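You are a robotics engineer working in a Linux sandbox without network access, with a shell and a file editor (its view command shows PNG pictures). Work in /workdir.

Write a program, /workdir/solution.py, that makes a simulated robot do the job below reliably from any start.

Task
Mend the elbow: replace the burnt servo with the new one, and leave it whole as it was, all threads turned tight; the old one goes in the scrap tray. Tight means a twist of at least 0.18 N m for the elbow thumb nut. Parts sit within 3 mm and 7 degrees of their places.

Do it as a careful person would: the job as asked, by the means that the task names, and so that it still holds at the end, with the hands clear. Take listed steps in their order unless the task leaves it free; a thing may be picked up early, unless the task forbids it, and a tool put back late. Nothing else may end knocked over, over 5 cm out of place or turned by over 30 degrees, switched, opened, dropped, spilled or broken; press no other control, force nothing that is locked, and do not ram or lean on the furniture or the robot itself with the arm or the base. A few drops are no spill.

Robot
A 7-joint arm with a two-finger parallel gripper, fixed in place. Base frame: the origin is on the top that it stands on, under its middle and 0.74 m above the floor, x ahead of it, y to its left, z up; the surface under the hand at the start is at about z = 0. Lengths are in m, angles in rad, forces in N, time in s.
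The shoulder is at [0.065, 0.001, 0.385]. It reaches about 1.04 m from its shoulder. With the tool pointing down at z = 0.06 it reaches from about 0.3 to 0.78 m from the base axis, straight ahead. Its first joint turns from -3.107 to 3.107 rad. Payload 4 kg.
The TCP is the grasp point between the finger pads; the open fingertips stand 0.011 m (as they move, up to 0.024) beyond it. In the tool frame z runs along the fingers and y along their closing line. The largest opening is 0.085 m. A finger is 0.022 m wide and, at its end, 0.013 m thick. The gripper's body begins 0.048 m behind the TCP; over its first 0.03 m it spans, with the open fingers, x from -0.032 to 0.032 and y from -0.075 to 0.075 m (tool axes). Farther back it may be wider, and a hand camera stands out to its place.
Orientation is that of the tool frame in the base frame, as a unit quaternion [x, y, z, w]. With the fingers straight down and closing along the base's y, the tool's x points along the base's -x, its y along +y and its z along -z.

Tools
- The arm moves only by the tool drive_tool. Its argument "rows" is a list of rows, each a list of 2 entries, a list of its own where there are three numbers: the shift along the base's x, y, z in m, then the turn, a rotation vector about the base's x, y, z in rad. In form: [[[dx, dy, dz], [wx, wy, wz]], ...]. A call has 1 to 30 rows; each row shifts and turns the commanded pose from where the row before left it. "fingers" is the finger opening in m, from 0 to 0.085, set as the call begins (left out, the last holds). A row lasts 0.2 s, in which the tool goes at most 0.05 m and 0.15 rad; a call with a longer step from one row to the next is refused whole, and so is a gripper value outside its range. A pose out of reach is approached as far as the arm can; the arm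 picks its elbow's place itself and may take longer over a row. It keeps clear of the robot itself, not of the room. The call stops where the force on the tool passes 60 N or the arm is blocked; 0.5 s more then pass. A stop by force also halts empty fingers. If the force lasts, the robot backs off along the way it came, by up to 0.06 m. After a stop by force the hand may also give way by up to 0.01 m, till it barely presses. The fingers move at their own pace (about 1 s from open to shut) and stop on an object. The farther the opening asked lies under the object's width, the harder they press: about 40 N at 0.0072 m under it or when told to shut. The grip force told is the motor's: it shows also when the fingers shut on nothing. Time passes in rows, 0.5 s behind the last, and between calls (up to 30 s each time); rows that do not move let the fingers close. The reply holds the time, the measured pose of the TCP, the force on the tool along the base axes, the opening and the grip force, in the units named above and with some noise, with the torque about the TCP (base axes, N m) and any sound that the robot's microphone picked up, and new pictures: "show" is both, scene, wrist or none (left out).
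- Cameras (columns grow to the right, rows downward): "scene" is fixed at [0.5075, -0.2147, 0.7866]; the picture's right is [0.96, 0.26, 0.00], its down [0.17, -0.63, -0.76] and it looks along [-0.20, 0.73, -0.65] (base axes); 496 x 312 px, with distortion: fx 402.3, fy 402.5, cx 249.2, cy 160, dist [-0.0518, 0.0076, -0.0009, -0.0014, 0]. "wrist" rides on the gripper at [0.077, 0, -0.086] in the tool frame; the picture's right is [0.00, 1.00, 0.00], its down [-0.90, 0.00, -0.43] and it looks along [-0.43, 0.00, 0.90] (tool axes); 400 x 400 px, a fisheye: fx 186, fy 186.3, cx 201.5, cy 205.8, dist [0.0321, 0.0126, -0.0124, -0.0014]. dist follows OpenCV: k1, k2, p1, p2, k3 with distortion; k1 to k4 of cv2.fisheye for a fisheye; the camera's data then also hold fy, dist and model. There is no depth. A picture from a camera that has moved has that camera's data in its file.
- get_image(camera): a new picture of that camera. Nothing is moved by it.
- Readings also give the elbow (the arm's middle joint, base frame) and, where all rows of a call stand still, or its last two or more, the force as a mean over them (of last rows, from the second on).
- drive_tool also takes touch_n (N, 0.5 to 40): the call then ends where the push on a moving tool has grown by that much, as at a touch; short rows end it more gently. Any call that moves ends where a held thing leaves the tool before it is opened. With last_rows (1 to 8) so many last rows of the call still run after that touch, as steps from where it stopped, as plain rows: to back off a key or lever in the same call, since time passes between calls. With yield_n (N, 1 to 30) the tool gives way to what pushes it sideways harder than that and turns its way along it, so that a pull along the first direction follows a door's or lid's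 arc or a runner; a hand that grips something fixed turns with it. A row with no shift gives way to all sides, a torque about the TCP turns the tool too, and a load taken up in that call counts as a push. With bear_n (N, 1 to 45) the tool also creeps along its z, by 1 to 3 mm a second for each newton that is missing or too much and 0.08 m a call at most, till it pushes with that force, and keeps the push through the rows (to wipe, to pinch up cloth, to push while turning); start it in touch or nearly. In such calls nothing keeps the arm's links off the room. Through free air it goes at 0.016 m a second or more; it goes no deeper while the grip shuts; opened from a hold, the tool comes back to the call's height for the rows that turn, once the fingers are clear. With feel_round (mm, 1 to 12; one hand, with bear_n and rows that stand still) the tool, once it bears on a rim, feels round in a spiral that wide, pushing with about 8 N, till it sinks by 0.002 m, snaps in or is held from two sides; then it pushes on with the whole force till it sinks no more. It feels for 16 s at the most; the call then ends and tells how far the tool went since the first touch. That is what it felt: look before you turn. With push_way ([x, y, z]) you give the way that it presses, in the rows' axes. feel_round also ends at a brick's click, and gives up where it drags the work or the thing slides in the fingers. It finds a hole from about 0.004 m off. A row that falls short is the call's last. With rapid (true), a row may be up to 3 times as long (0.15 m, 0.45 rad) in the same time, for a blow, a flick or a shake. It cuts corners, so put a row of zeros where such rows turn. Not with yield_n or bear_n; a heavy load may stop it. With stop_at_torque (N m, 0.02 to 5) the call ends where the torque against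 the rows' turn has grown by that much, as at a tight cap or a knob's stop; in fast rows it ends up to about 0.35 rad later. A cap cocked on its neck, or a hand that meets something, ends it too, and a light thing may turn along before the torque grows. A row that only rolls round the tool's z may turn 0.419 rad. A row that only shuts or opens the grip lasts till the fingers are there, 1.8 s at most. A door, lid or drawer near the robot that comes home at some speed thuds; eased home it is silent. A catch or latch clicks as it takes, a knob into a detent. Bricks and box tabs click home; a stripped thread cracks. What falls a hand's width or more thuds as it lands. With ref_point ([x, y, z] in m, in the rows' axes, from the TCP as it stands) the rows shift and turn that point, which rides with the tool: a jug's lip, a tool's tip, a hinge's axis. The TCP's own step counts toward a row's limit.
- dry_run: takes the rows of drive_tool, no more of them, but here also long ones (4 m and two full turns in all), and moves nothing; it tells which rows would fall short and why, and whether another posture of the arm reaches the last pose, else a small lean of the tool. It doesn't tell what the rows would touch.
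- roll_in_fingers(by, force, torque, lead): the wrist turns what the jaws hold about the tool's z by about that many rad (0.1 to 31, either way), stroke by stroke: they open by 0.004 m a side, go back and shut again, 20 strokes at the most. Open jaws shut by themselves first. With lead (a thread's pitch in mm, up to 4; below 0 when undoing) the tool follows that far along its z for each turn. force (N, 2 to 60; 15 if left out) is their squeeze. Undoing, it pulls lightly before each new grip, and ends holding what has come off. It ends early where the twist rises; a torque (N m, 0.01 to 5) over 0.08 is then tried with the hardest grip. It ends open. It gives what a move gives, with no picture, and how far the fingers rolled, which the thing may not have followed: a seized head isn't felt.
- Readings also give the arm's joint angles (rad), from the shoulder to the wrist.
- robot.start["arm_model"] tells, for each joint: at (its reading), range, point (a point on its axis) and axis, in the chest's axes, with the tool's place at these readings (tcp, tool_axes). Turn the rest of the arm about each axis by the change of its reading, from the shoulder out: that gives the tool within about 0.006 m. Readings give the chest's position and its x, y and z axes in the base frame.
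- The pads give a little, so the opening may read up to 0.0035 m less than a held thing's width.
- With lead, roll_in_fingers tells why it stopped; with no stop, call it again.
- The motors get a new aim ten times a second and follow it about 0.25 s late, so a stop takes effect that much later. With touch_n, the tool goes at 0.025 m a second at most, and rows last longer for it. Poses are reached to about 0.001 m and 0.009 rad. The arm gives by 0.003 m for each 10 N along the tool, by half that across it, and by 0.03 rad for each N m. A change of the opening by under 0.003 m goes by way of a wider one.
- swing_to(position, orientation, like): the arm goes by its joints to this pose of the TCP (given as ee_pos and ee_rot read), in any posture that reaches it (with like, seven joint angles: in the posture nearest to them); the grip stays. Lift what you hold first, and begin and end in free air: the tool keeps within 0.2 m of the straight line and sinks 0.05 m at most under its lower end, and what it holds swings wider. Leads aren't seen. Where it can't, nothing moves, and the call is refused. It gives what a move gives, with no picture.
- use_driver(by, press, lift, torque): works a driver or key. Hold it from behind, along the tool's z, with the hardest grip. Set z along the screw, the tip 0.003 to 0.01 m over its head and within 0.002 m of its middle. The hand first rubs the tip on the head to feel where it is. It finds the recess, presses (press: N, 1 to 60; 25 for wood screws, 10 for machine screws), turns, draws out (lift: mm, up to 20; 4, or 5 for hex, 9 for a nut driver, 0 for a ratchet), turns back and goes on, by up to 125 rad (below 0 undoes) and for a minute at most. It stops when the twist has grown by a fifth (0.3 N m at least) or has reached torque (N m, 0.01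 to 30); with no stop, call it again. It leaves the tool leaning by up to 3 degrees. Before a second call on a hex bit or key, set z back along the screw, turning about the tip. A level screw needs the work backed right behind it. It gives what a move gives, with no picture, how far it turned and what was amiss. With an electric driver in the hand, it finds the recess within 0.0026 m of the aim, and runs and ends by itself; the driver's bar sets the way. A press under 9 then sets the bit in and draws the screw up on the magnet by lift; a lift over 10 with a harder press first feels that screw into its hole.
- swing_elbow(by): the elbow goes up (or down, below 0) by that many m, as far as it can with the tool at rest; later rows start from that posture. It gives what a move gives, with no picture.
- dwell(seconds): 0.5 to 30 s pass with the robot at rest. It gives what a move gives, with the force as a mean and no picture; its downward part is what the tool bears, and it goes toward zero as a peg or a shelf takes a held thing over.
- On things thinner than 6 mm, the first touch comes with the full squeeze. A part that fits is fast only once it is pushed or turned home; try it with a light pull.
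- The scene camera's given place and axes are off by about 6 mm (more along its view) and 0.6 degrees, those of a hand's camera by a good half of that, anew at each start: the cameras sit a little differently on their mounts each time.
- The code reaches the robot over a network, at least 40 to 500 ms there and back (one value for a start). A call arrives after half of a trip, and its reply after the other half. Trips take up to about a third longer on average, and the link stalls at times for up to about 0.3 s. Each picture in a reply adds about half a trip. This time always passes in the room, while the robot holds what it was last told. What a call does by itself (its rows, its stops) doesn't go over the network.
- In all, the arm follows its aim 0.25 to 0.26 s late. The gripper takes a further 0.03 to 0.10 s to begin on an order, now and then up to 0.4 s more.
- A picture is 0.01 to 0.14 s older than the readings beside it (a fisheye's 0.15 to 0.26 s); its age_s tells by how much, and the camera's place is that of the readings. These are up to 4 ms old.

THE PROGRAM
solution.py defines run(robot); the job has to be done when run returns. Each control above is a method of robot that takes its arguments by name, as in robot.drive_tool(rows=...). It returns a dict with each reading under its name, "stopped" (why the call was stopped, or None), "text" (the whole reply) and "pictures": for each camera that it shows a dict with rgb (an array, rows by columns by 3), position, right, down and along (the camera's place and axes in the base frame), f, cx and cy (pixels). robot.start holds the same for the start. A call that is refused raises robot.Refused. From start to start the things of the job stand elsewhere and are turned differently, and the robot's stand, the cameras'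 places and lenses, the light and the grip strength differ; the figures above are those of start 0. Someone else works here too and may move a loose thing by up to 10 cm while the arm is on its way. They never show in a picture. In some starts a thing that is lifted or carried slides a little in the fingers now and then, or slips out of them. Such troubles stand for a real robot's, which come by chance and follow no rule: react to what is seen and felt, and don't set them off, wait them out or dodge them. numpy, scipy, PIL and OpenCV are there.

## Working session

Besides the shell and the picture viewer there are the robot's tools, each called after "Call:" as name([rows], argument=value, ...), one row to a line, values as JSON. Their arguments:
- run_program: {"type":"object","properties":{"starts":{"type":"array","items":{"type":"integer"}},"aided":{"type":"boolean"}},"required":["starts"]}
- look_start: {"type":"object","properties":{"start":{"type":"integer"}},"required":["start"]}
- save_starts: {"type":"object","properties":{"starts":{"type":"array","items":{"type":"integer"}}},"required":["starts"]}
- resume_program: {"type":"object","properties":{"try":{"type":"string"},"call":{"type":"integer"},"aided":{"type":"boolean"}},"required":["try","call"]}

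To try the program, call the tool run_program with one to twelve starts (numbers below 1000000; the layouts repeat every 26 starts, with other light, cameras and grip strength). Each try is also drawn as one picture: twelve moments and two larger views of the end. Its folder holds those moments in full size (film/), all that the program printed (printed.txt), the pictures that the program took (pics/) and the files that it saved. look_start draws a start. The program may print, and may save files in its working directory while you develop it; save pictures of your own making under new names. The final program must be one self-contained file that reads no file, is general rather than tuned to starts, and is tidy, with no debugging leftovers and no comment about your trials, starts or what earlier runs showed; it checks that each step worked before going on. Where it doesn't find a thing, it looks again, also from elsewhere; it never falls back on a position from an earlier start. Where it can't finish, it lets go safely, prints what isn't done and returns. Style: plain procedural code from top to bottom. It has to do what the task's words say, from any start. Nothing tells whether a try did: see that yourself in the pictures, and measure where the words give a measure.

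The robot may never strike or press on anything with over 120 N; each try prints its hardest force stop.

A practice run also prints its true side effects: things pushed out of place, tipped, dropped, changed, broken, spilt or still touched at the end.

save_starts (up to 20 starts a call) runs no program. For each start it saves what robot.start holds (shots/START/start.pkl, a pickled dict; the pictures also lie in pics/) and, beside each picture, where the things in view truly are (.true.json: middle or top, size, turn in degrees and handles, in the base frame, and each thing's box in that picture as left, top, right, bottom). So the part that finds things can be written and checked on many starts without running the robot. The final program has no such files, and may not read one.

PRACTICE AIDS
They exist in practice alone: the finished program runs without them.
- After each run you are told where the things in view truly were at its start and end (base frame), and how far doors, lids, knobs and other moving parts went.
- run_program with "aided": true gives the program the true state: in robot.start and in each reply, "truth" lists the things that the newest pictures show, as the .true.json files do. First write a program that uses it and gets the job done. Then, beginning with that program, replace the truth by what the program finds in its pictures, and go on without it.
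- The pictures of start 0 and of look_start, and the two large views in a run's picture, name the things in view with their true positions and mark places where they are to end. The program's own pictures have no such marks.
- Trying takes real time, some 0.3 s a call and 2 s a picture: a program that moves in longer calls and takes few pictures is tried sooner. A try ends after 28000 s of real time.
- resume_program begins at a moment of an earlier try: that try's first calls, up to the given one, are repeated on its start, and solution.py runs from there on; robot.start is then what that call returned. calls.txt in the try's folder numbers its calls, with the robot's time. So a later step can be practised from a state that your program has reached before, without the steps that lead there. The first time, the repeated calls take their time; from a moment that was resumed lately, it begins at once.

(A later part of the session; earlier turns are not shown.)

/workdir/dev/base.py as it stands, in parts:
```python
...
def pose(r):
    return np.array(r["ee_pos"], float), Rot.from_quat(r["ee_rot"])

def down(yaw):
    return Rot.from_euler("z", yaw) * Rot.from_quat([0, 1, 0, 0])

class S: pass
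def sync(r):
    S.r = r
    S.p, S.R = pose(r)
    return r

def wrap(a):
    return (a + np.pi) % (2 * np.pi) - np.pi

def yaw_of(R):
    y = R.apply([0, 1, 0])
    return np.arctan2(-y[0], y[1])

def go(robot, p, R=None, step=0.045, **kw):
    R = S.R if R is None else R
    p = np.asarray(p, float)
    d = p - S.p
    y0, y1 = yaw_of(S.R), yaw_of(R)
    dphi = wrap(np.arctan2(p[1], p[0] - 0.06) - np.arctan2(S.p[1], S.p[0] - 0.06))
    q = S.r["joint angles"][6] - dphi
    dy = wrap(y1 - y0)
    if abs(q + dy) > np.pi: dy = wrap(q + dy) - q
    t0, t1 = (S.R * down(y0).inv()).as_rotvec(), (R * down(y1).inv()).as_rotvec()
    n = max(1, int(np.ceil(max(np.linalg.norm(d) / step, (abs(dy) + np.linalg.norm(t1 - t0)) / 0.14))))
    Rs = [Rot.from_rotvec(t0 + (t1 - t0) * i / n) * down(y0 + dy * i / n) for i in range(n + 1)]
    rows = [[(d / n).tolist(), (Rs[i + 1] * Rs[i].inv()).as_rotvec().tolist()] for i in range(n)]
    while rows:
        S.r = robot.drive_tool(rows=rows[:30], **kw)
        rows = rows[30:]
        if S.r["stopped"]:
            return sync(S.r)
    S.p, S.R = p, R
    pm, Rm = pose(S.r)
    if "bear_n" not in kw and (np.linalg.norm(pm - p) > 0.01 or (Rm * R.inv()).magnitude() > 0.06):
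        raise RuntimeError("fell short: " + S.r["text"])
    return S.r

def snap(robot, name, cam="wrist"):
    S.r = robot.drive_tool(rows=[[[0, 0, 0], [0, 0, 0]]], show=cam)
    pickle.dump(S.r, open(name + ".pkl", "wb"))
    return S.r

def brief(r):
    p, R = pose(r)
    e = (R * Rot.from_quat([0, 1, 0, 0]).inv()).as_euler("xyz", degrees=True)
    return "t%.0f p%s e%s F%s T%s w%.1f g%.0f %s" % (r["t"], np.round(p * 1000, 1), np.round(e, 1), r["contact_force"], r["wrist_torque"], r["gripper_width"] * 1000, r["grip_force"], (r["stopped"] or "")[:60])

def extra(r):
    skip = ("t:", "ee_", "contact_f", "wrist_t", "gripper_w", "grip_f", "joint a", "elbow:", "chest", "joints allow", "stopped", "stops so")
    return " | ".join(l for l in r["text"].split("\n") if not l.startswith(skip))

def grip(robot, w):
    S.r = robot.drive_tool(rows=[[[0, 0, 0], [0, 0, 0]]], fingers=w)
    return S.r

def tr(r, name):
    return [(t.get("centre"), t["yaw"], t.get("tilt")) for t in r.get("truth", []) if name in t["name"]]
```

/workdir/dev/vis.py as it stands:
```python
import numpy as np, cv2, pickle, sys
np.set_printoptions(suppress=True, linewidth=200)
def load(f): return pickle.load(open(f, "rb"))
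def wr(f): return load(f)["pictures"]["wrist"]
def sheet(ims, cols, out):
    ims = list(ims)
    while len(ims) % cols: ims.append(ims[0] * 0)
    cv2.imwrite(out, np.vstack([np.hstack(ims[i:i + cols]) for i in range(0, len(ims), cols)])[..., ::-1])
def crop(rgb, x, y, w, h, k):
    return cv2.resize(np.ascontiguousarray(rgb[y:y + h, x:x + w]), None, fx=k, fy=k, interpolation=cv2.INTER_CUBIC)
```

View /workdir/pics/t.png

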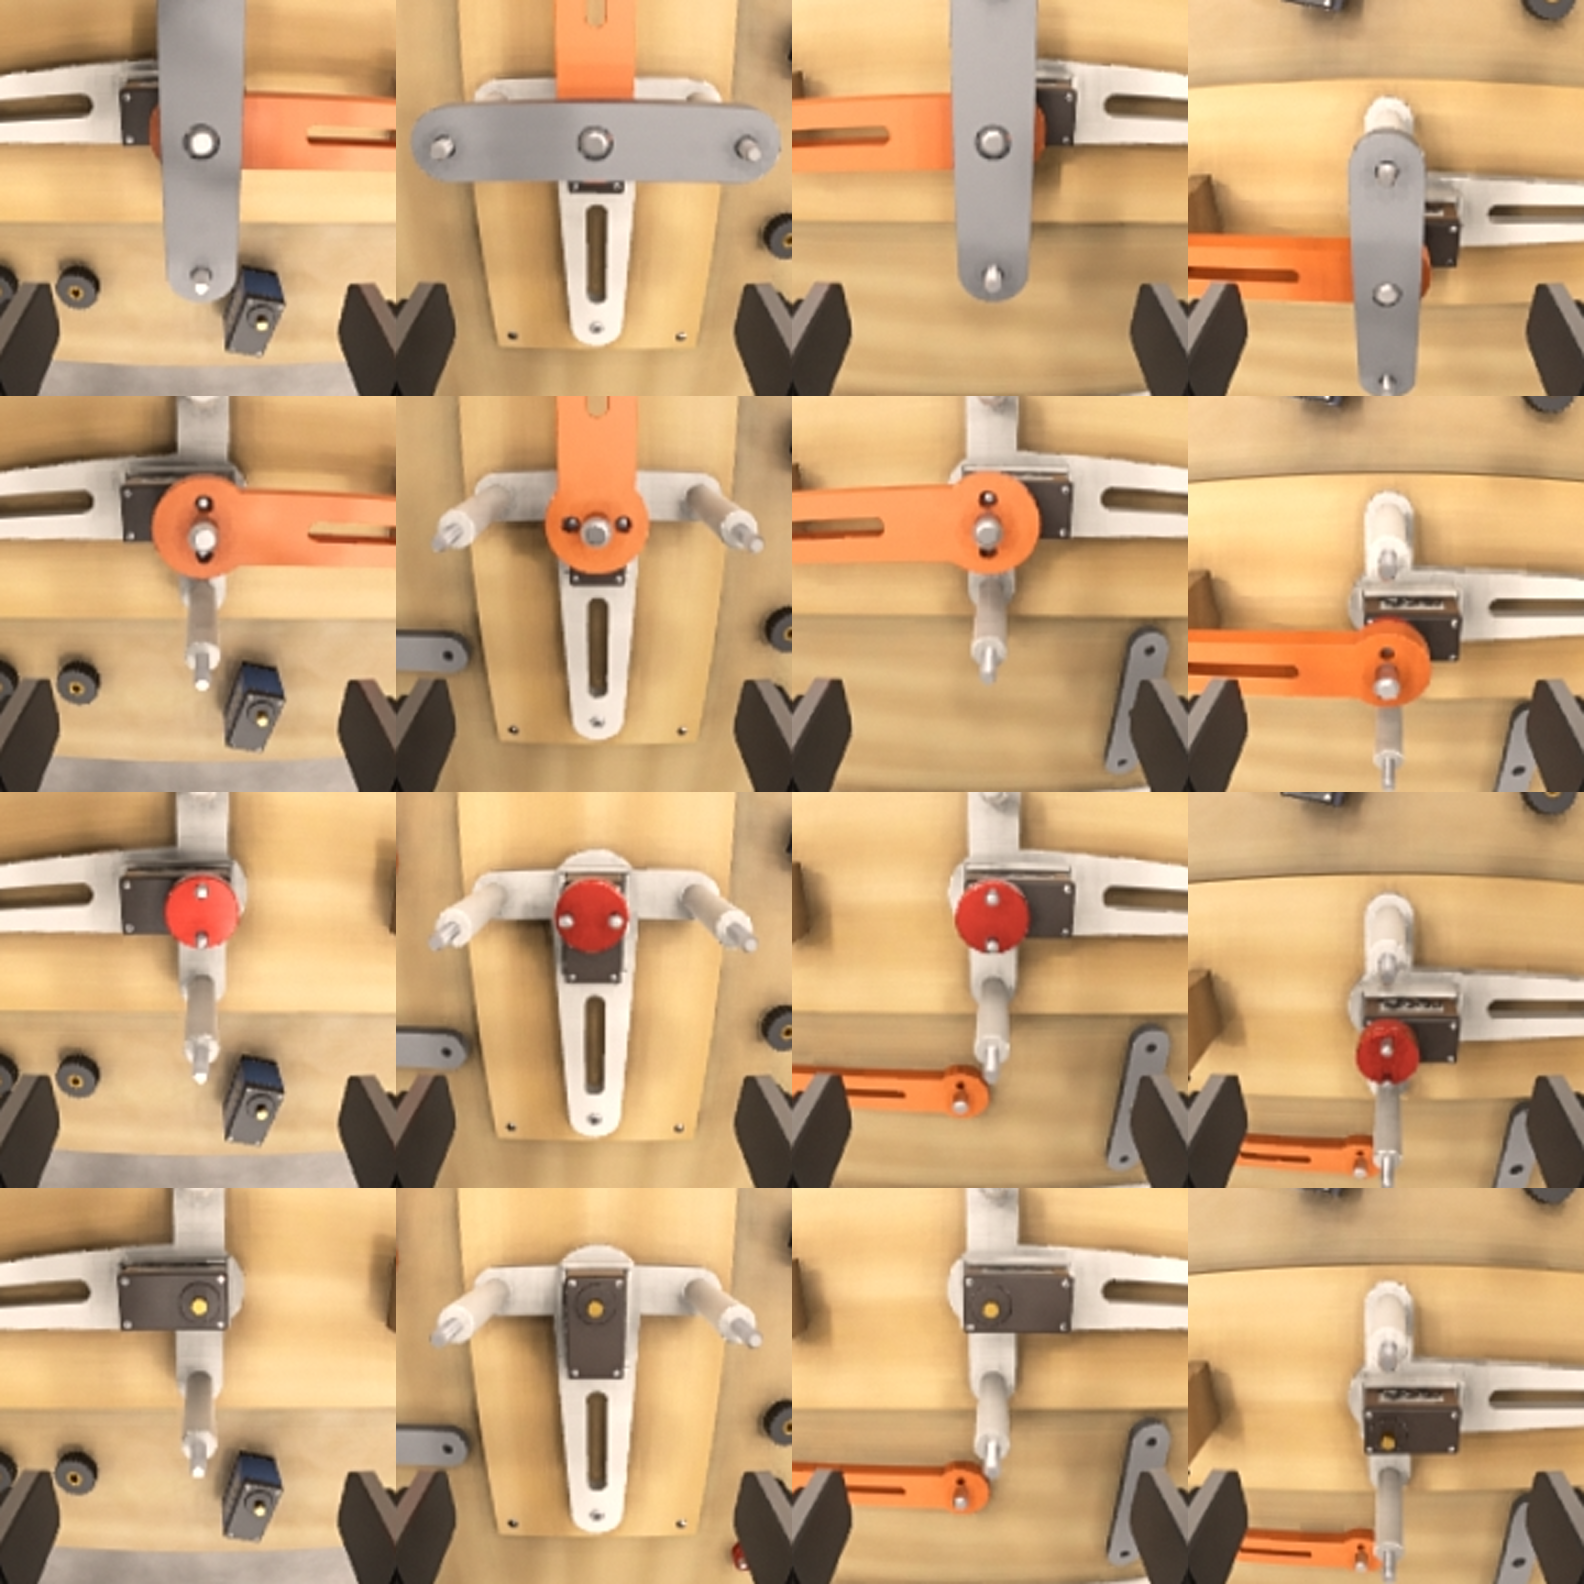

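View /workdir/pics/t2.png

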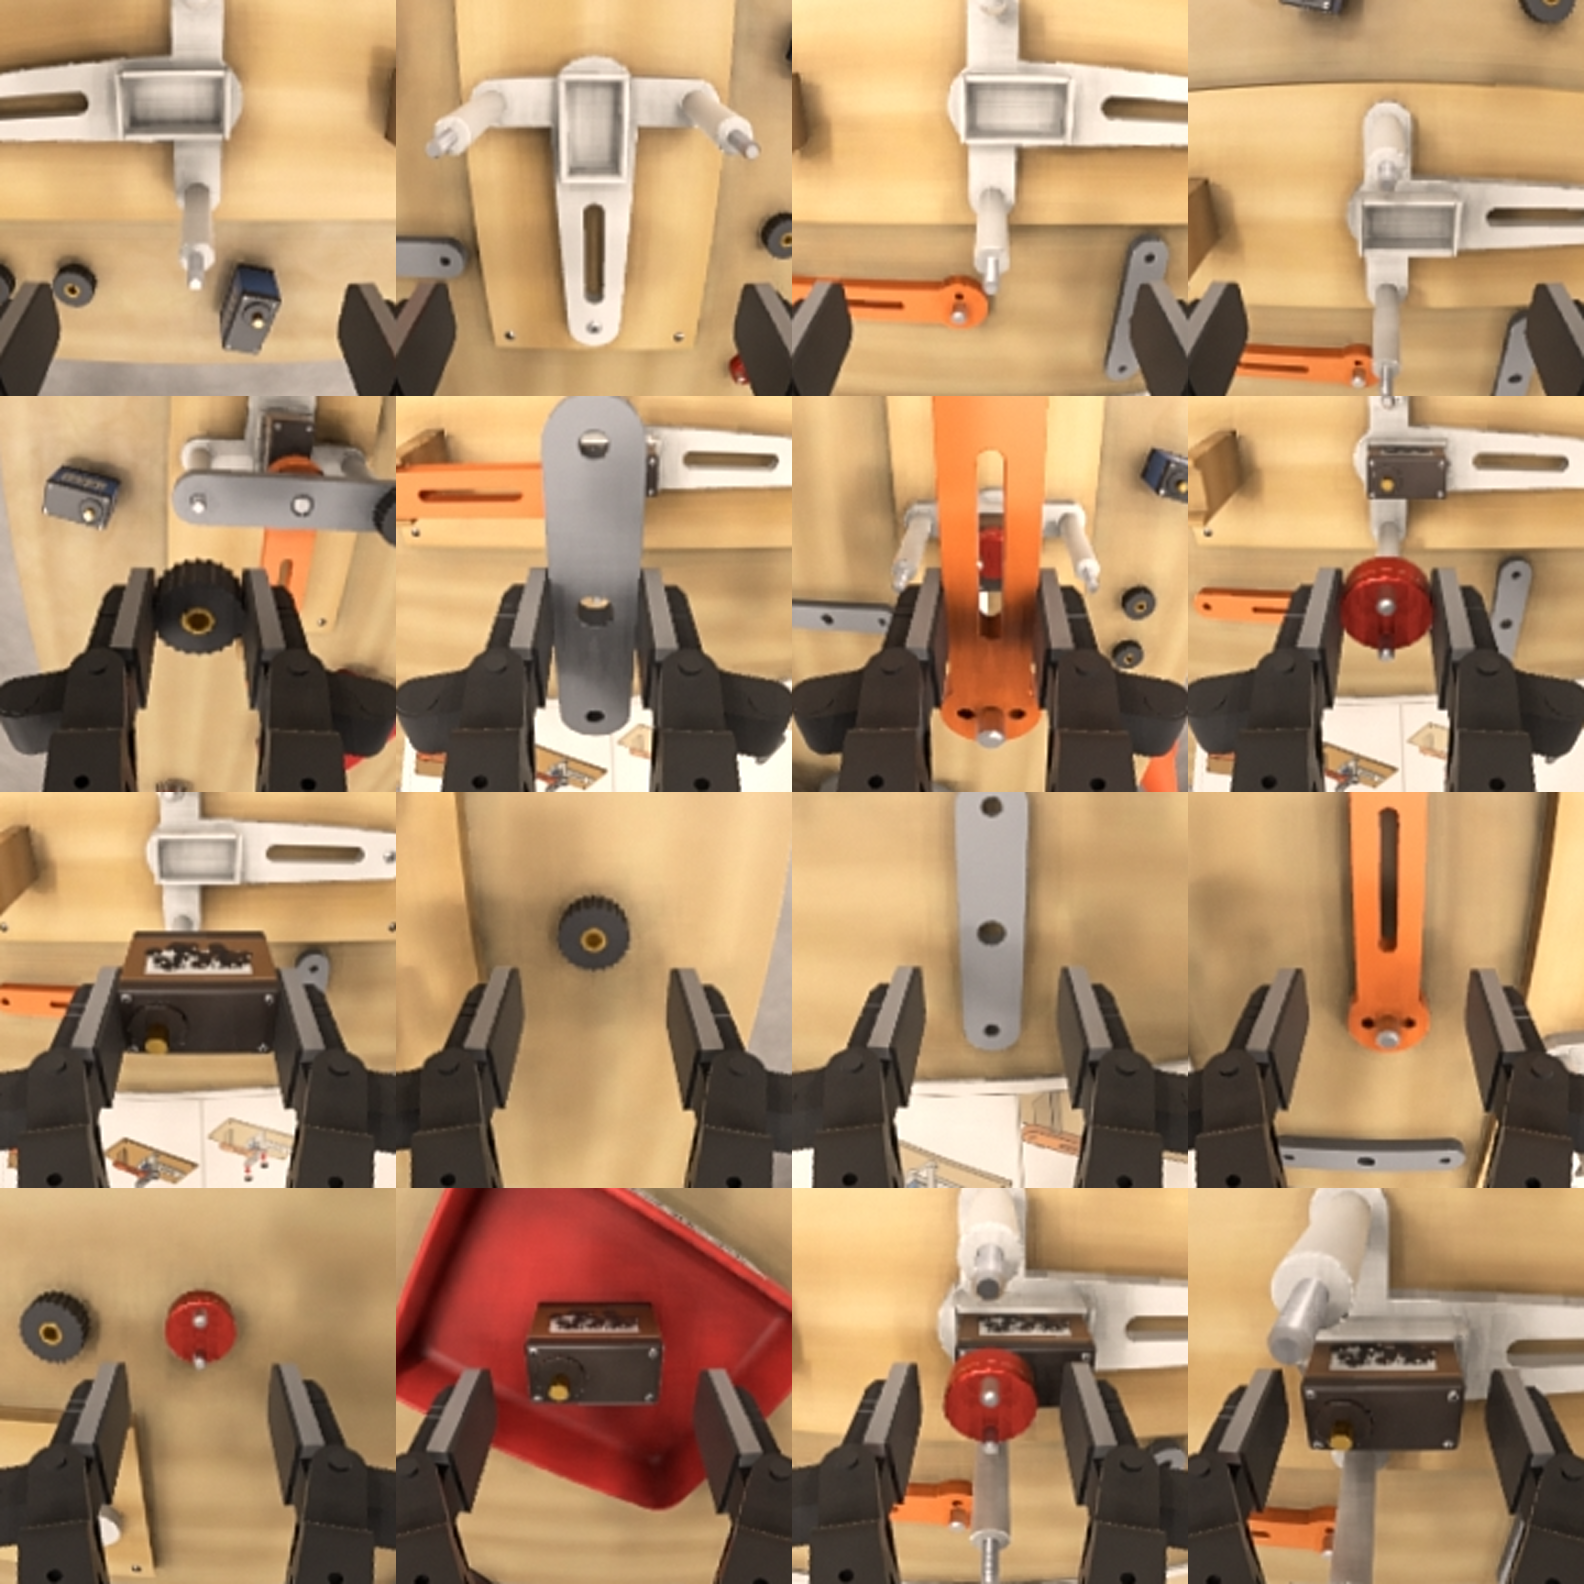

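```bash
cd /workdir; cat dev/base.py > solution.py; cat >> solution.py <<'EOF'

o = np.array([0.47, -0.146, 0])
def take(robot, xy, z, R, w, name, wg=0.0):
    go(robot, [*S.p[:2], 0.19])
    go(robot, [*xy, 0.19], R, fingers=w)
    go(robot, [*xy, z + 0.05], R)
    snap(robot, name + "_over")
    go(robot, [*xy, z + 0.02], R)
    go(robot, [*xy, z], R, step=0.002, touch_n=4)
    grip(robot, wg)
    print("grip", name, brief(S.r), extra(S.r))
    go(robot, [*xy, 0.19])
    snap(robot, name + "_held")

def play(robot):
    p = S.p.copy()
    out = []
    for d in [(1, 0), (-1, 0), (0, 1), (0, -1)]:
        go(robot, p + np.array([*d, 0]) * 0.002, step=0.0005)
        S.r = robot.dwell(seconds=0.5)
        out.append((np.round(pose(S.r)[0][:2] * 1000, 1).tolist(), S.r["contact_force"]))
    go(robot, p)
    print("   play", out)

def fit(robot, xy, z, R, w, name, above=0.02, release=True):
    xy = o[:2] + xy
    go(robot, [*xy, 0.19], R)
    go(robot, [*xy, z + above], R)
    snap(robot, name + "_above")
    go(robot, [*xy, z - 0.003], R, step=0.001, touch_n=4)
    print("fit", name, z, brief(S.r), extra(S.r))
    if S.p[2] > z + 0.002:
        sync(robot.drive_tool(rows=[[[0,0,0],[0,0,0]]] * 3, bear_n=8, feel_round=2))
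        print("feel", name, brief(S.r), extra(S.r))
    snap(robot, name + "_in")
    if release:
        play(robot)
        go(robot, S.p - [0, 0, 0.004], step=0.001, touch_n=10)
        print("push", name, brief(S.r), extra(S.r))
        grip(robot, w)
        go(robot, [*xy, 0.14])
        r = snap(robot, name + "_done")
        print(tr(r, name[:3]))

def run(robot):
    sync(robot.start)
    R = down(np.pi / 2)
    take(robot, [0.501, -0.275], 0.042, down(np.radians(76 + 90)), 0.062, "new")
    fit(robot, [-0.011, 0], 0.064, R, 0.062, "new", 0.025)
    take(robot, [0.27, -0.2655], 0.026, R, 0.044, "horn")
    fit(robot, [0, 0], 0.085, R, 0.044, "horn", 0.012)
    take(robot, [0.535, -0.015], 0.025, down(np.pi), 0.05, "forearm")
    fit(robot, [0.044, 0], 0.096, down(np.pi), 0.045, "forearm", 0.014)
    take(robot, [0.37, -0.001], 0.026, R, 0.042, "bridge")
    fit(robot, [0, 0], 0.110, R, 0.042, "bridge", 0.025)
    take(robot, [0.389, -0.265], 0.026, down(np.pi), 0.044, "nut")
    fit(robot, [0, -0.05], 0.126, down(np.pi), 0.044, "nut", 0.014, False)
    for i in range(6):
        sync(robot.roll_in_fingers(by=8 if i == 0 else 31, force=15, torque=0.25, lead=1))
        print(brief(S.r), extra(S.r))
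        r = snap(robot, f"n{i+2}")
        print(tr(r, "nut"))
        if "no stop" not in S.r["text"] and pose(S.r)[0][2] < 0.1205: break
        if i == 2: break
EOF
```

```text
(no output)
```

Call:
resume_program(try="009_start6", call=166, aided=true)

```text
start 6: the program crashed; ended at 536 s after 11 calls; force stops 0; side effects: el servo is still touched; picture: runs/010_start6/film.png
truly, at the start (base frame, m): new servo middle [0.501, -0.275, 0.022], turned 76.0 degrees; forearm link middle [0.535, -0.146, 0.083], turned 0.0 degrees; bearing bridge middle [0.47, -0.146, 0.089], turned 0.0 degrees; elbow thumb nut middle [0.47, -0.196, 0.102], turned 0.0 degrees; elbow thumb nut middle [0.47, -0.096, 0.102], turned 0.0 degrees; burnt servo middle [0.459, -0.146, 0.044], turned 0.0 degrees; scrap top [0.758, -0.041, 0.004], turned -31.0 degrees; elbow leaflet middle [0.452, 0.191, 0.133], turned 4.0 degrees
truly, at the end (base frame, m): new servo middle [0.465, -0.15, 0.1], turned 0.0 degrees; servo horn middle [0.47, -0.146, 0.069], turned 0.0 degrees; forearm link middle [0.522, -0.164, 0.064], turned 13.0 degrees; bearing bridge middle [0.372, -0.001, 0.005], turned 0.0 degrees; elbow thumb nut middle [0.389, -0.265, 0.008], turned -1.0 degrees; elbow thumb nut middle [0.332, -0.267, 0.008], turned -28.0 degrees; burnt servo middle [0.459, -0.146, 0.044], turned 0.0 degrees; scrap top [0.758, -0.041, 0.004], turned -31.0 degrees; scrap tray middle [0.758, -0.041, 0.018], turned -31.0 degrees; elbow leaflet middle [0.452, 0.191, 0.133], turned 4.0 degrees
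grip new t530 p[ 500.2 -275.2   40.8] e[  0.   -0.1 166. ] F[0.2, 0.1, 0.0] T[-0.01, 0.0, 0.0] w44.8 g40  mean force: [-0.09, -0.01, 0.08]
Traceback (most recent call last):
  File "solution.py", line 117, in run
    fit(robot, [-0.011, 0], 0.064, R, 0.062, "new", 0.025)
    ~~~^^^^^^^^^^^^^^^^^^^^^^^^^^^^^^^^^^^^^^^^^^^^^^^^^^^
  File "solution.py", line 96, in fit
    go(robot, [*xy, z + above], R)
    ~~^^^^^^^^^^^^^^^^^^^^^^^^^^^^
  File "solution.py", line 46, in go
    raise RuntimeError("fell short: " + S.r["text"])
RuntimeError: fell short: t: 536.3
ee_pos: [0.4647, -0.1492, 0.1091]
ee_rot: [0.708, -0.706, 0.012, -0.011]
contact_force: [-0.6, 1.1, 40.3]
wrist_torque: [0.06, -0.16, -0.02]
gripper_width: 0.0448
grip_force: 40.2
joint angles: [-0.044, 0.766, 0.468, 1.957, -0.675, 0.545, -0.588]
elbow: [0.3532, -0.0206, 0.6844]
joints allow a turn about the tool's z of: [2.967, -5.236]
chest position: [-0.0001, 0.0002, 0.3848]
chest axes: [[1.0, 0.0, 0.0006], [0.0, 1.0, -0.0002], [-0.0006, 0.0002, 1.0]]
```

```bash
cd /workdir; head -16 runs/010_start6/printed.txt | cut -c1-260
```

```text
grip new t530 p[ 500.2 -275.2   40.8] e[  0.   -0.1 166. ] F[0.2, 0.1, 0.0] T[-0.01, 0.0, 0.0] w44.8 g40  mean force: [-0.09, -0.01, 0.08]
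Traceback (most recent call last):
  File "solution.py", line 117, in run
    fit(robot, [-0.011, 0], 0.064, R, 0.062, "new", 0.025)
    ~~~^^^^^^^^^^^^^^^^^^^^^^^^^^^^^^^^^^^^^^^^^^^^^^^^^^^
  File "solution.py", line 96, in fit
    go(robot, [*xy, z + above], R)
    ~~^^^^^^^^^^^^^^^^^^^^^^^^^^^^
  File "solution.py", line 46, in go
    raise RuntimeError("fell short: " + S.r["text"])
RuntimeError: fell short: t: 536.3
ee_pos: [0.4647, -0.1492, 0.1091]
```

```bash
cd /workdir; sed -n 166p runs/009_start6/calls.txt; tail -2 runs/009_start6/calls.txt
```

```text
166 521.4 s drive_tool
235 637.6 s drive_tool
236 638.5 s drive_tool
```

Call:
resume_program(try="009_start6", call=236, aided=true)

```text
start 6: the program ran to its end; ended at 1006 s after 128 calls; force stops 0; side effects: none; picture: runs/011_start6/film.png
truly, at the start (base frame, m): new servo middle [0.501, -0.275, 0.022], turned 76.0 degrees; forearm link middle [0.535, -0.146, 0.083], turned 0.0 degrees; bearing bridge middle [0.47, -0.146, 0.089], turned 0.0 degrees; elbow thumb nut middle [0.47, -0.196, 0.102], turned 0.0 degrees; elbow thumb nut middle [0.47, -0.096, 0.102], turned 0.0 degrees; burnt servo middle [0.459, -0.146, 0.044], turned 0.0 degrees; scrap top [0.758, -0.041, 0.004], turned -31.0 degrees; elbow leaflet middle [0.452, 0.191, 0.133], turned 4.0 degrees
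truly, at the end (base frame, m): new servo middle [0.459, -0.146, 0.044], turned 0.0 degrees; forearm link middle [0.535, -0.146, 0.083], turned 0.0 degrees; bearing bridge middle [0.47, -0.145, 0.089], turned 0.0 degrees; elbow thumb nut middle [0.47, -0.196, 0.102], turned -18.0 degrees; elbow thumb nut middle [0.332, -0.267, 0.008], turned -28.0 degrees; burnt servo middle [0.76, -0.04, 0.026], turned 0.0 degrees; scrap top [0.758, -0.041, 0.004], turned -31.0 degrees; scrap tray middle [0.758, -0.041, 0.018], turned -31.0 degrees; elbow leaflet middle [0.452, 0.191, 0.133], turned 4.0 degrees
opped in row 5: the force on the tool changed by as much a 
[([0.47, -0.147, 0.069], -1.0, 0)]
grip forearm t731 p[535.5 -14.7  25.9] e[ -0.1  -0.1 179.8] F[-0.2, -0.2, 0.2] T[-0.01, 0.01, 0.03] w25.8 g40  mean force: [0.06, -0.03, 0.16]
fit forearm 0.096 t740 p[ 515.1 -144.7   97.1] e[ -0.1  -0.  179.8] F[-0.9, 0.4, 0.4] T[-0.03, -0.09, 0.02] w25.8 g40 stopped in row 16: the force on the tool changed by as much  
   play [([516.4, -145.2], [-0.9, 0.0, -0.1]), ([513.4, -145.6], [1.0, 0.6, -0.4]), ([514.4, -144.6], [-1.1, -2.8, 0.0]), ([515.1, -146.8], [0.4, 2.9, -0.6])]
push forearm t756 p[ 515.6 -146.1   96.8] e[ -0.1   0.1 179.8] F[-1.7, 0.5, 7.3] T[0.02, -0.03, -0.01] w25.8 g40  
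[([0.536, -0.146, 0.083], 0.0, 0)]
grip bridge t772 p[370.1  -1.1  26.3] e[-0.  -0.2 90.2] F[-1.0, -0.1, 0.5] T[-0.01, 0.01, -0.03] w26.1 g40  mean force: [-0.12, -0.09, 0.12]
fit bridge 0.11 t785 p[ 469.8 -146.2  110.7] e[-0.  -0.2 90.2] F[0.0, -0.9, 0.6] T[-0.03, -0.02, -0.01] w26.1 g39 stopped in row 28: the force on the tool changed by as much  
   play [([470.8, -146.7], [-2.6, -0.2, 1.1]), ([469.0, -145.8], [3.1, -1.4, -0.5]), ([469.2, -145.5], [1.4, -1.8, -0.1]), ([469.8, -147.0], [0.1, 3.2, 0.1])]
push bridge t802 p[ 469.8 -145.7  110.7] e[-0.1 -0.1 90.2] F[0.0, -0.6, -0.5] T[0.04, 0.02, 0.0] w26.1 g40 stopped in row 5: the force on the tool changed by as much a 
[([0.47, -0.145, 0.089], 0.0, 0)]
grip nut t816 p[ 389.9 -264.7   26.2] e[   0.1    0.1 -179.8] F[-0.2, -0.1, 0.3] T[0.02, -0.06, 0.04] w27.4 g39  mean force: [-0.03, -0.3, -0.13]
fit nut 0.126 t826 p[ 470.3 -195.8  126.6] e[   0.     0.1 -179.8] F[0.7, -0.2, 0.1] T[0.09, 0.01, 0.05] w27.4 g40 stopped in row 18: the force on the tool changed by as much  
t861 p[ 470.2 -195.6  125.5] e[ 0.3  0.2 81.8] F[-0.5, -0.3, -0.5] T[0.01, -0.01, -0.03] w41.5 g0  mean force: [-0.16, 0.06, -0.08] | fingers rolled: 7.994 | strokes: 4
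[([0.47, -0.196, 0.106], -99.0, 0), ([0.332, -0.267, 0.008], -28.0, 0)]
t924 p[ 469.9 -195.9  123.3] e[  0.3   0.3 -58.4] F[-0.1, 0.1, 0.3] T[0.02, 0.0, 0.02] w41.5 g0  mean force: [0.06, -0.09, 0.06] | fingers rolled: 15.01 | strokes: 6
[([0.47, -0.196, 0.104], 122.0, 0), ([0.332, -0.267, 0.008], -28.0, 0)]
t1005 p[ 470.2 -195.6  123.7] e[ 0.1 -0.3 38.7] F[0.4, 0.4, -0.1] T[0.02, -0.01, -0.02] w41.5 g0 the twist at the wrist rose to the torque asked for mean force: [0.11, -0.05, -0.11] | fingers rolled: 14.591 | strokes: 7
[([0.47, -0.196, 0.102], -18.0, 0), ([0.332, -0.267, 0.008], -28.0, 0)]
```

```bash
cd /workdir; head -16 runs/011_start6/printed.txt | cut -c1-260
```

```text
grip new t648 p[ 501.5 -274.2   42.5] e[ -0.2  -0.  166. ] F[-0.4, -0.2, 0.0] T[0.01, 0.02, -0.02] w44.7 g39  mean force: [-0.01, 0.05, 0.17]
fit new 0.064 t661 p[ 459.4 -145.5   64.5] e[ 0.   0.2 90.2] F[-0.8, -1.4, 0.1] T[0.0, 0.0, 0.01] w44.7 g39 stopped in row 28: the force on the tool changed by as much  
   play [([459.7, -146.0], [-3.8, 2.1, 1.8]), ([458.5, -145.9], [3.0, 0.3, -0.6]), ([459.4, -145.1], [0.4, -1.9, -0.2]), ([459.6, -145.9], [-0.5, 3.4, 2.0])]
push new t677 p[ 459.5 -145.7   64.5] e[-0.1  0.1 90.2] F[-1.7, 0.5, 8.7] T[0.05, 0.03, -0.02] w44.7 g39  
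[([0.459, -0.146, 0.044], 0.0, 0)]
grip horn t691 p[ 270.2 -266.3   27.1] e[-0.2 -0.  89.8] F[0.1, -0.2, 0.8] T[0.01, 0.01, 0.01] w28.0 g40  mean force: [0.11, -0.23, 0.3]
fit horn 0.085 t701 p[ 470.5 -146.1   85.8] e[ 0.   0.  89.8] F[0.1, -0.2, 1.0] T[-0.01, 0.03, -0.01] w28.0 g40 stopped in row 15: the force on the tool changed by as much  
   play [([472.0, -146.7], [-2.9, 0.3, 1.6]), ([469.2, -145.4], [1.6, -0.5, 0.7]), ([470.2, -145.1], [-0.4, -2.1, 2.7]), ([470.4, -147.7], [-0.3, 1.7, 1.5])]
push horn t717 p[ 469.6 -146.9   86.1] e[ 0.   0.  89.8] F[-0.5, 0.2, 0.1] T[-0.01, 0.03, 0.01] w28.0 g40 stopped in row 5: the force on the tool changed by as much a 
[([0.47, -0.147, 0.069], -1.0, 0)]
grip forearm t731 p[535.5 -14.7  25.9] e[ -0.1  -0.1 179.8] F[-0.2, -0.2, 0.2] T[-0.01, 0.01, 0.03] w25.8 g40  mean force: [0.06, -0.03, 0.16]
fit forearm 0.096 t740 p[ 515.1 -144.7   97.1] e[ -0.1  -0.  179.8] F[-0.9, 0.4, 0.4] T[-0.03, -0.09, 0.02] w25.8 g40 stopped in row 16: the force on the tool changed by as much  
   play [([516.4, -145.2], [-0.9, 0.0, -0.1]), ([513.4, -145.6], [1.0, 0.6, -0.4]), ([514.4, -144.6], [-1.1, -2.8, 0.0]), ([515.1, -146.8], [0.4, 2.9, -0.6])]
push forearm t756 p[ 515.6 -146.1   96.8] e[ -0.1   0.1 179.8] F[-1.7, 0.5, 7.3] T[0.02, -0.03, -0.01] w25.8 g40  
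[([0.536, -0.146, 0.083], 0.0, 0)]
grip bridge t772 p[370.1  -1.1  26.3] e[-0.  -0.2 90.2] F[-1.0, -0.1, 0.5] T[-0.01, 0.01, -0.03] w26.1 g40  mean force: [-0.12, -0.09, 0.12]
```

```bash
cd /workdir; cat >> dev/vis.py <<'EOF'
from scipy.spatial.transform import Rotation as Rot
def cam_frame(pic, mount=np.zeros(6)):
    A = np.array([pic["right"], pic["down"], pic["along"]], float).T
    return np.array(pic["position"]) + A @ mount[:3], A @ Rot.from_rotvec(mount[3:]).as_matrix()
def project(pic, P, mount=np.zeros(6)):
    c, A = cam_frame(pic, mount)
    q = (P - c) @ A
    r = np.hypot(q[..., 0], q[..., 1]) + 1e-12
    k = pic["dist"]
    if pic["model"] == "fisheye":
        t = np.arctan2(r, q[..., 2]); t2 = t * t
        s = t * (1 + t2 * (k[0] + t2 * (k[1] + t2 * (k[2] + t2 * k[3])))) / r
        x, y = q[..., 0] * s, q[..., 1] * s
    else:
        x, y = q[..., 0] / q[..., 2], q[..., 1] / q[..., 2]
        t2 = x * x + y * y
        s = 1 + t2 * (k[0] + t2 * (k[1] + t2 * k[4]))
        x, y = x * s + 2 * k[2] * x * y + k[3] * (t2 + 2 * x * x), y * s + k[2] * (t2 + 2 * y * y) + 2 * k[3] * x * y
    return np.stack([pic["f"] * x + pic["cx"], pic["fy"] * y + pic["cy"]], -1)
def ortho(pic, o, z, xr, yr, res, mount=np.zeros(6), grid=0.01):
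    X, Y = np.meshgrid(np.arange(xr[0], xr[1], res), np.arange(yr[1], yr[0], -res))
    uv = project(pic, np.stack([X + o[0], Y + o[1], X * 0 + z], -1), mount).astype(np.float32)
    im = cv2.remap(pic["rgb"], uv[..., 0], uv[..., 1], cv2.INTER_CUBIC)
    if grid:
        for x in np.arange(np.ceil(xr[0] / grid) * grid, xr[1], grid):
            for y in np.arange(np.ceil(yr[0] / grid) * grid, yr[1], grid):
                big = abs(x / 0.05 - round(x / 0.05)) < 1e-6 and abs(y / 0.05 - round(y / 0.05)) < 1e-6
                cv2.circle(im, (int(round((x - xr[0]) / res)), int(round((yr[1] - y) / res))), 3 if big else 1, (0, 0, 255) if big else (0, 200, 0), -1)
    return im
EOF
cat > dev/cal0.py <<'EOF'
import sys; sys.path.insert(0,'dev')
from vis import *
from scipy.optimize import least_squares
o=np.array([0.47,-0.146,0])
pics=[wr(f'runs/007_start6/b{k}.pkl') for k in range(8)]
def ring(pic,P,m):
    uv=project(pic,P,m)
    # brass ring centroid
    im=pic['rgb'].astype(float); yel=np.clip(im[...,0]+im[...,1]-2*im[...,2]-40,0,None)
    Y,X=np.mgrid[:400,:400]
    c,A=cam_frame(pic,m); rad=186*0.009/np.linalg.norm(P-c)
    if not(20<uv[0]<380 and 20<uv[1]<290): return None
    for i in range(8):
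        w=(yel>15)*((X-uv[0])**2+(Y-uv[1])**2<rad**2)*(im.sum(-1)>0)
        if w.sum()<5: return None
        uv=np.array([(w*X).sum(),(w*Y).sum()])/w.sum()
    return uv
x=np.zeros(9)
for it in range(3):
    obs=[(p,s,ring(p,o+[x[6],x[7]+s*0.05,0.109],x[:6])) for p in pics for s in(-1,1)]
    obs=[a for a in obs if a[2] is not None]
    f=lambda x:np.concatenate([project(p,o+[x[6]-s*.05*x[8],x[7]+s*0.05,0.109],x[:6])-uv for p,s,uv in obs]+[x[:3]/0.01,x[3:6]/0.02])
    r=least_squares(f,x,loss='cauchy',x_scale=0.001,f_scale=0.5); x=r.x
    print(len(obs),np.round(x*1000,2),np.median(abs(r.fun)))
np.save('dev/m6.npy',x)
a=ortho(pics[4],o,0.012,(-0.19,0.19),(-0.09,0.09),0.0003,x[:6])
b=ortho(wr('runs/009_start6/v_pocket1.pkl'),o,0.022,(-0.19,0.19),(-0.09,0.09),0.0003,x[:6])
sheet([a,b],1,'pics/t.png')
EOF
python3 dev/cal0.py
```

```text
16 [ 1.29 -0.9   5.71 -1.57 -1.21 -2.26 -0.46  0.49 -0.68] 0.12233583117821922
16 [ 1.28 -0.89  5.73 -1.48 -1.14 -2.23 -0.46  0.49 -0.68] 0.12161817218129992
16 [ 1.26 -0.88  5.75 -1.36 -1.04 -2.07 -0.46  0.5  -0.75] 0.11262191227635299
```

View /workdir/pics/t.png

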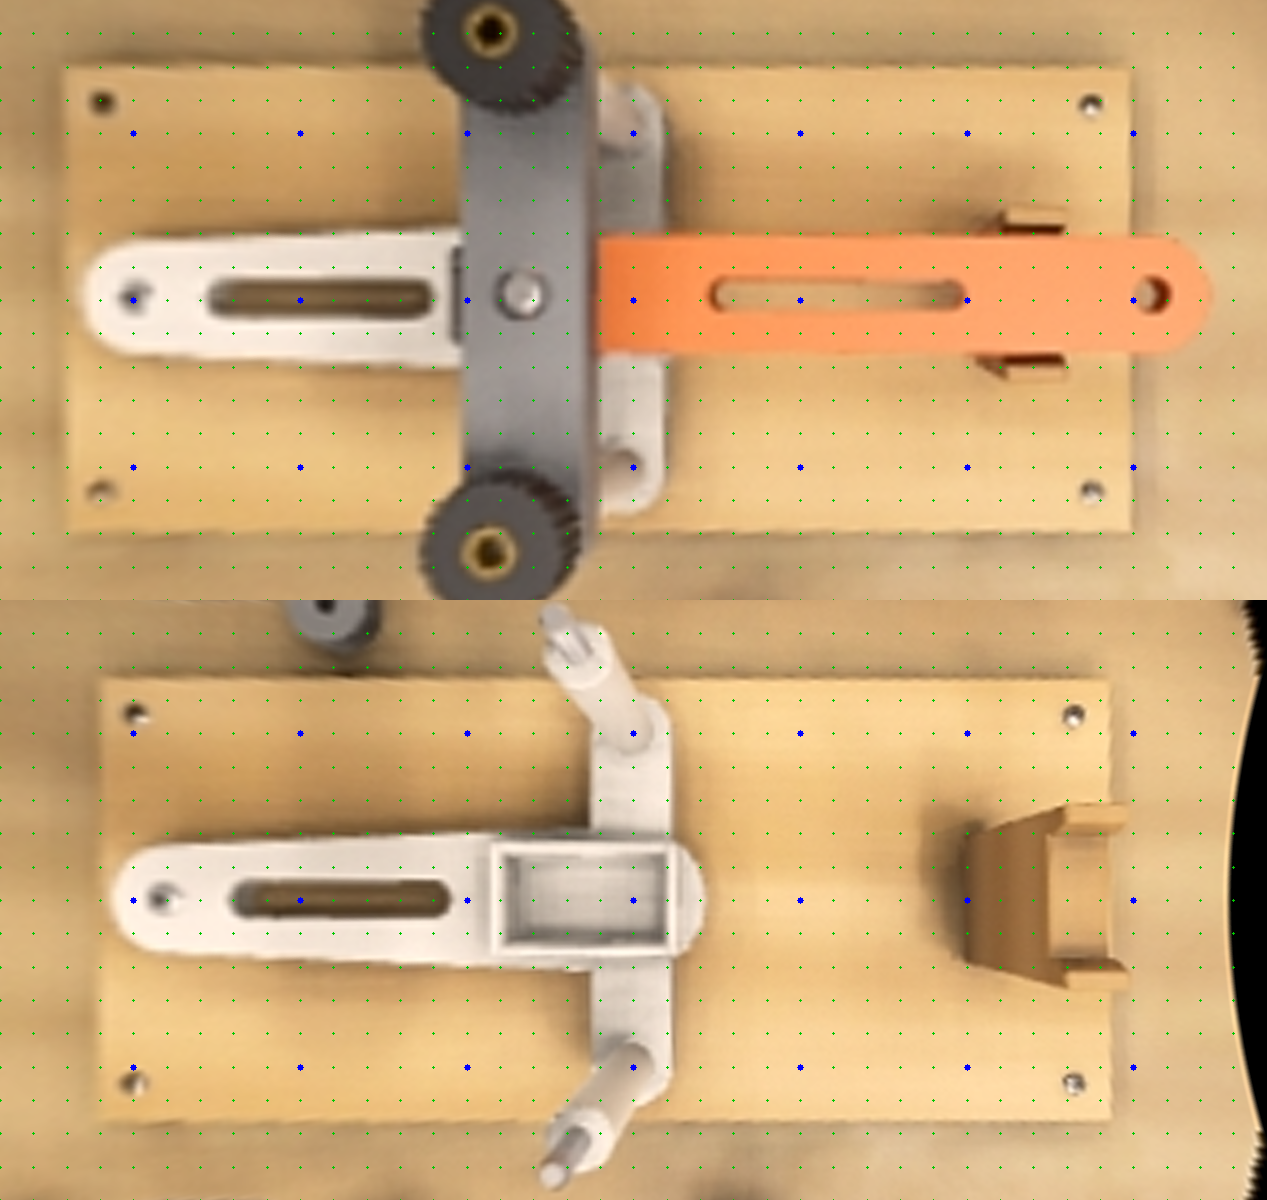

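```bash
cd /workdir; python3 - <<'EOF'
s=open('dev/base.py').read()
s=s.replace('''raise RuntimeError("fell short: " + S.r["text"])''','''print("FELL SHORT", np.round(p * 1000), brief(S.r), extra(S.r)); sync(S.r)''')
s=s.replace('''        if S.r["stopped"]:
            return sync(S.r)''','''        if "leant" in S.r["text"] or "sound" in S.r["text"] or "heard" in S.r["text"]: print("NOTE", brief(S.r), extra(S.r))
        if S.r["stopped"]:
            if "touch_n" not in kw or "as was asked" not in S.r["stopped"]: print("STOP", brief(S.r), S.r["stopped"], extra(S.r))
            return sync(S.r)''')
open('dev/base.py','w').write(s)
EOF
cat > dev/survey.py <<'EOF'

Z = np.array([0, 0, 1.0])
def W(x, y, z=0):
    c, s = np.cos(S.th), np.sin(S.th)
    return np.array([S.o[0] + c * x - s * y, S.o[1] + s * x + c * y, z])
def A(p):
    c, s = np.cos(S.th), np.sin(S.th); d = np.array(p[:2]) - S.o
    return np.array([c * d[0] + s * d[1], -s * d[0] + c * d[1]])
def look(robot, tag):
    S.k += 1
    r = snap(robot, "%03d_%s" % (S.k, tag))
    for t in r["truth"]:
        if "nut" not in t["name"]: S.T[t["name"]] = t
    return r
def find(r, name, near):
    c = [t for t in r["truth"] if name in t["name"] and "centre" in t]
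    if not c: return None
    return min(c, key=lambda t: np.linalg.norm(np.array(t["centre"]) - near))
def inhand(robot, name, tag):
    r = look(robot, "held_" + name.split()[0] + "_" + tag)
    p, R = pose(r)
    t = find(r, name, p)
    if t is None: print("  hand", name, tag, "not seen", brief(r)); return None
    rel = R.inv().apply(np.array(t["centre"]) - p)
    print("  hand", name, tag, "t%.0f" % r["t"], np.round(rel * 1000, 1), "yaw", round(np.degrees(wrap(np.radians(t["yaw"]) - yaw_of(R)))), "tilt", t["tilt"], "w", r["gripper_width"])
    return t
def over(robot, p, yaw, z=0.17, **kw):
    if S.p[2] < z - 0.001: go(robot, [*S.p[:2], z])
    go(robot, [*p[:2], S.p[2]], down(yaw), **kw)
    if S.p[2] > z + 0.001: go(robot, [*p[:2], z])

PARTS = {  # grip offset along part x, hand yaw from part yaw, tcp z over part's centre, open, half size
    "nut": (0, np.pi / 2, 0.019, 0.044, (0.014, 0.014), 0.1015),
    "bridge": (0, np.pi / 2, 0.021, 0.042, (0.013, 0.063), 0.089),
    "forearm": (-0.015, np.pi, 0.013, 0.046, (0.083, 0.018), 0.083),
    "horn": (0, np.pi / 2, 0.016, 0.044, (0.014, 0.014), 0.069),
    "burnt": (0, np.pi / 2, 0.02, 0.062, (0.023, 0.012), 0.044),
    "new": (0, np.pi / 2, 0.02, 0.062, (0.023, 0.012), 0.044)}

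def spot(half, off=0):
    best = None
    for x in np.arange(-0.3, 0.45, 0.01):
        for y in np.arange(-0.14, 0.2, 0.01):
            if abs(y) < 0.07 + half[1] + 0.03 and -0.17 - half[0] - 0.03 < x < 0.15 + half[0] + 0.03: continue
            p = W(x + off, y)
            r = np.hypot(p[0] - 0.06, p[1])
            if not 0.33 < r < 0.67: continue
            if any(abs(x - a) < half[0] + h[0] + 0.04 and abs(y - b) < half[1] + h[1] + 0.04 for a, b, h in S.obs): continue
            c = np.hypot(x, y) + (0.1 if y > 0 else 0)
            if best is None or c < best[0]: best = (c, x, y)
    S.obs.append((best[1], best[2], half))
    return W(best[1], best[2])

def grasp(robot, name, c, yaw):
    off, hy, dz, w, half, _ = PARTS[name]
    p = np.array(c) + [off * np.cos(yaw), off * np.sin(yaw), dz]
    go(robot, p + 0.03 * Z, down(yaw + hy), fingers=w)
    go(robot, p, step=0.003, touch_n=4)
    if S.r["stopped"]: print("  early touch", name, np.round(p * 1000), brief(S.r))

def lift(robot, name):
    grip(robot, 0)
    inhand(robot, name, "grip")
    go(robot, S.p + 0.025 * Z, step=0.005)
    go(robot, [*S.p[:2], 0.17])
    inhand(robot, name, "up")

def park(robot, name, p, yaw, z0=0):
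    off, hy, dz, w, half, zc = PARTS[name]
    zc = {"nut": 0.0075, "bridge": 0.005, "forearm": 0.012, "horn": 0.01, "burnt": 0.022}[name] + z0
    q = np.array([p[0] + off * np.cos(yaw), p[1] + off * np.sin(yaw), zc + dz])
    over(robot, q, yaw + hy)
    go(robot, q + 0.02 * Z)
    inhand(robot, name, "low")
    go(robot, q - 0.006 * Z, step=0.002, touch_n=3)
    grip(robot, w)
    go(robot, S.p + 0.05 * Z)
    r = look(robot, "put_" + name)
    t = find(r, name, q)
    print("put", name, np.round(q * 1000), t and (t["centre"], t["yaw"], t["tilt"]))
    return np.array(t["centre"]) if t else q

def fetch(robot, name, c, yaw):
    off, hy, dz, w, half, _ = PARTS[name]
    for i in range(4):
        over(robot, c, yaw + hy, fingers=0.07)
        t = find(look(robot, "far_" + name), name, c)
        go(robot, [*c[:2], c[2] + dz + 0.06])
        t2 = find(look(robot, "near_" + name), name, c)
        if t2 is None: print("LOST", name); return False
        d = np.linalg.norm(np.array(t2["centre"]) - c)
        if d > 0.004: print("MOVED", name, c, t and t["centre"], t2["centre"], t2["yaw"], t2["tilt"])
        c = np.array(t2["centre"])
        if name != "nut": yaw = np.radians(t2["yaw"])
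        if d < 0.01: break
    grasp(robot, name, c, yaw)
    lift(robot, name)
    return True

def seat(robot, name, x, y, above):
    off, hy, dz, w, half, zc = PARTS[name]
    c = W(x, y, zc)
    q = W(x + off, y, zc + dz)
    over(robot, q, S.th + hy)
    go(robot, q + (above + 0.012) * Z)
    t = inhand(robot, name, "above")
    if t is None or S.r["gripper_width"] < 0.01: return False
    d = pose(S.r)[0] - np.array(t["centre"])
    q = c + d
    yaw = S.th + hy if name == "nut" else yaw_of(pose(S.r)[1]) + S.th - np.radians(t["yaw"])
    go(robot, q + above * Z, down(yaw))
    go(robot, q - 0.003 * Z, step=0.001, touch_n=4)
    zt = q[2] + (0.0058 if name == "nut" else 0)
    print("seat", name, "%.1f" % ((S.p[2] - zt) * 1000), brief(S.r))
    if S.p[2] > zt + 0.0025:
        sync(robot.drive_tool(rows=[[[0, 0, 0], [0, 0, 0]]] * 3, bear_n=8, feel_round=3))
        print("FEEL", name, "%.1f" % ((S.p[2] - zt) * 1000), brief(S.r), extra(S.r))
        go(robot, [*S.p[:2], q[2] - 0.003], step=0.001, touch_n=4)
    inhand(robot, name, "in")
    if name != "nut":
        grip(robot, w)
        go(robot, [*S.p[:2], 0.15])
        t = find(look(robot, "done_" + name), name, c)
        print("done", name, t and (np.round((np.array(t["centre"]) - c) * 1000), t["yaw"] - round(np.degrees(S.th)), t["tilt"]))
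    return True

def run(robot):
    sync(robot.start); S.k = 0
    S.T = {t["name"]: t for t in robot.start["truth"]}
    b = S.T["bearing bridge"]; S.o = np.array(b["centre"][:2]); S.th = np.radians(b["yaw"])
    go(robot, [*S.p[:2], 0.36])
    rad = S.o - [0.06, 0]; far = np.linalg.norm(rad); phi = np.arctan2(rad[1], rad[0])
    go(robot, [0.06 + min(far, 0.62) * np.cos(phi), min(far, 0.62) * np.sin(phi), 0.34], down(phi - np.pi / 2))
    look(robot, "high")
    go(robot, S.p, down(phi - np.pi)); look(robot, "high")
    go(robot, S.p, down(phi - 1.5 * np.pi)); look(robot, "high")
    for k, z in [(-1.5, .15), (-1, .2), (-0.5, .15)]:
        p = np.array([0.06 + min(far, 0.69) * np.cos(phi), min(far, 0.69) * np.sin(phi), z])
        go(robot, p, down(phi + k * np.pi)); look(robot, "cal")
    S.obs = [(*A(S.T["new servo"]["centre"]), (0.03, 0.03)), (*A(S.T["scrap"]["top"]), (0.08, 0.08))]
    if "elbow leaflet" in S.T:
        l = A(S.T["elbow leaflet"]["centre"]); S.obs.append((l[0], l[1], (0.22, 0.13)))
    S.obs.append((0.47, -0.1, (0.06, 0.08)))
    at = {}
    fs = spot((0.083, 0.018)); bs = spot((0.063, 0.013))
    for s in (-1, 1):
        c = W(0, 0.05 * s, 0.1015)
        over(robot, c, phi - np.pi, fingers=0.044)
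        go(robot, c + 0.04 * Z); go(robot, c + 0.0195 * Z, step=0.003, touch_n=4)
        for i in range(5):
            sync(robot.roll_in_fingers(by=-31, force=25, torque=0.6, lead=-1))
            print("undo", brief(S.r), extra(S.r), S.r["elbow"])
            if S.r["gripper_width"] < 0.03: break
        lift(robot, "nut")
        at[s] = park(robot, "nut", spot((0.014, 0.014)), S.th)
    for name, x, p, dyaw in [("bridge", 0, bs, np.pi / 2), ("forearm", 0.065, fs, 0), ("horn", 0, None, 0), ("burnt", -0.011, 0, 0)]:
        c = W(x, 0, PARTS[name][5])
        over(robot, c, S.th + PARTS[name][1], 0.15, fingers=PARTS[name][3])
        look(robot, "top_" + name)
        grasp(robot, name, c, S.th)
        lift(robot, name)
        if name == "burnt":
            t = np.array(S.T["scrap"]["top"]); d = t[:2] - [0.06, 0]; r = np.linalg.norm(d); u = d / r
            lean = np.arcsin(np.clip((r - 0.70) / 0.31, 0, 1))
            R = Rot.from_rotvec(np.cross([*u, 0], Z) * lean) * down(np.arctan2(u[1], u[0]) - np.pi)
            go(robot, [*(t[:2] - 0.06 * u * (lean > 0)), 0.17], R); look(robot, "tray")
            go(robot, [*t[:2], 0.08], R)
            inhand(robot, name, "low")
            go(robot, [*t[:2], 0.035], R, step=0.002, touch_n=3)
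            grip(robot, 0.062); go(robot, S.p - R.apply([0, 0, 0.07]))
            print("tray lean", lean, tr(look(robot, "put_burnt"), "burnt"))
            go(robot, [*(t[:2] - 0.06 * u * (lean > 0)), 0.17], R)
            go(robot, W(0.1, 0, 0.17), down(S.th + np.pi / 2))
        else:
            at[name] = park(robot, name, spot((0.014, 0.014)) if p is None else p, S.th + dyaw)
    t = S.T["new servo"]
    for name, c, yaw, x, y, above in [("new", np.array(t["centre"]), np.radians(t["yaw"]), -0.011, 0, 0.022), ("horn", at["horn"], S.th, 0, 0, 0.012), ("forearm", at["forearm"], S.th, 0.065, 0, 0.014),
                                      ("bridge", at["bridge"], S.th + np.pi / 2, 0, 0, 0.024), ("nut", at[-1], S.th, 0, -0.05, 0.016), ("nut", at[1], S.th, 0, 0.05, 0.016)]:
        if not (fetch(robot, name, c, yaw) and seat(robot, name, x, y, above)): return
        if name == "nut":
            for i in range(5):
                sync(robot.roll_in_fingers(by=31, force=15, torque=0.3, lead=1))
                print("do", brief(S.r), extra(S.r), S.r["elbow"])
                if "rose" in S.r["text"]: break
    go(robot, S.p + 0.06 * Z); look(robot, "end")
EOF
cat dev/base.py dev/survey.py > solution.py
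```

```text
(no output)
```

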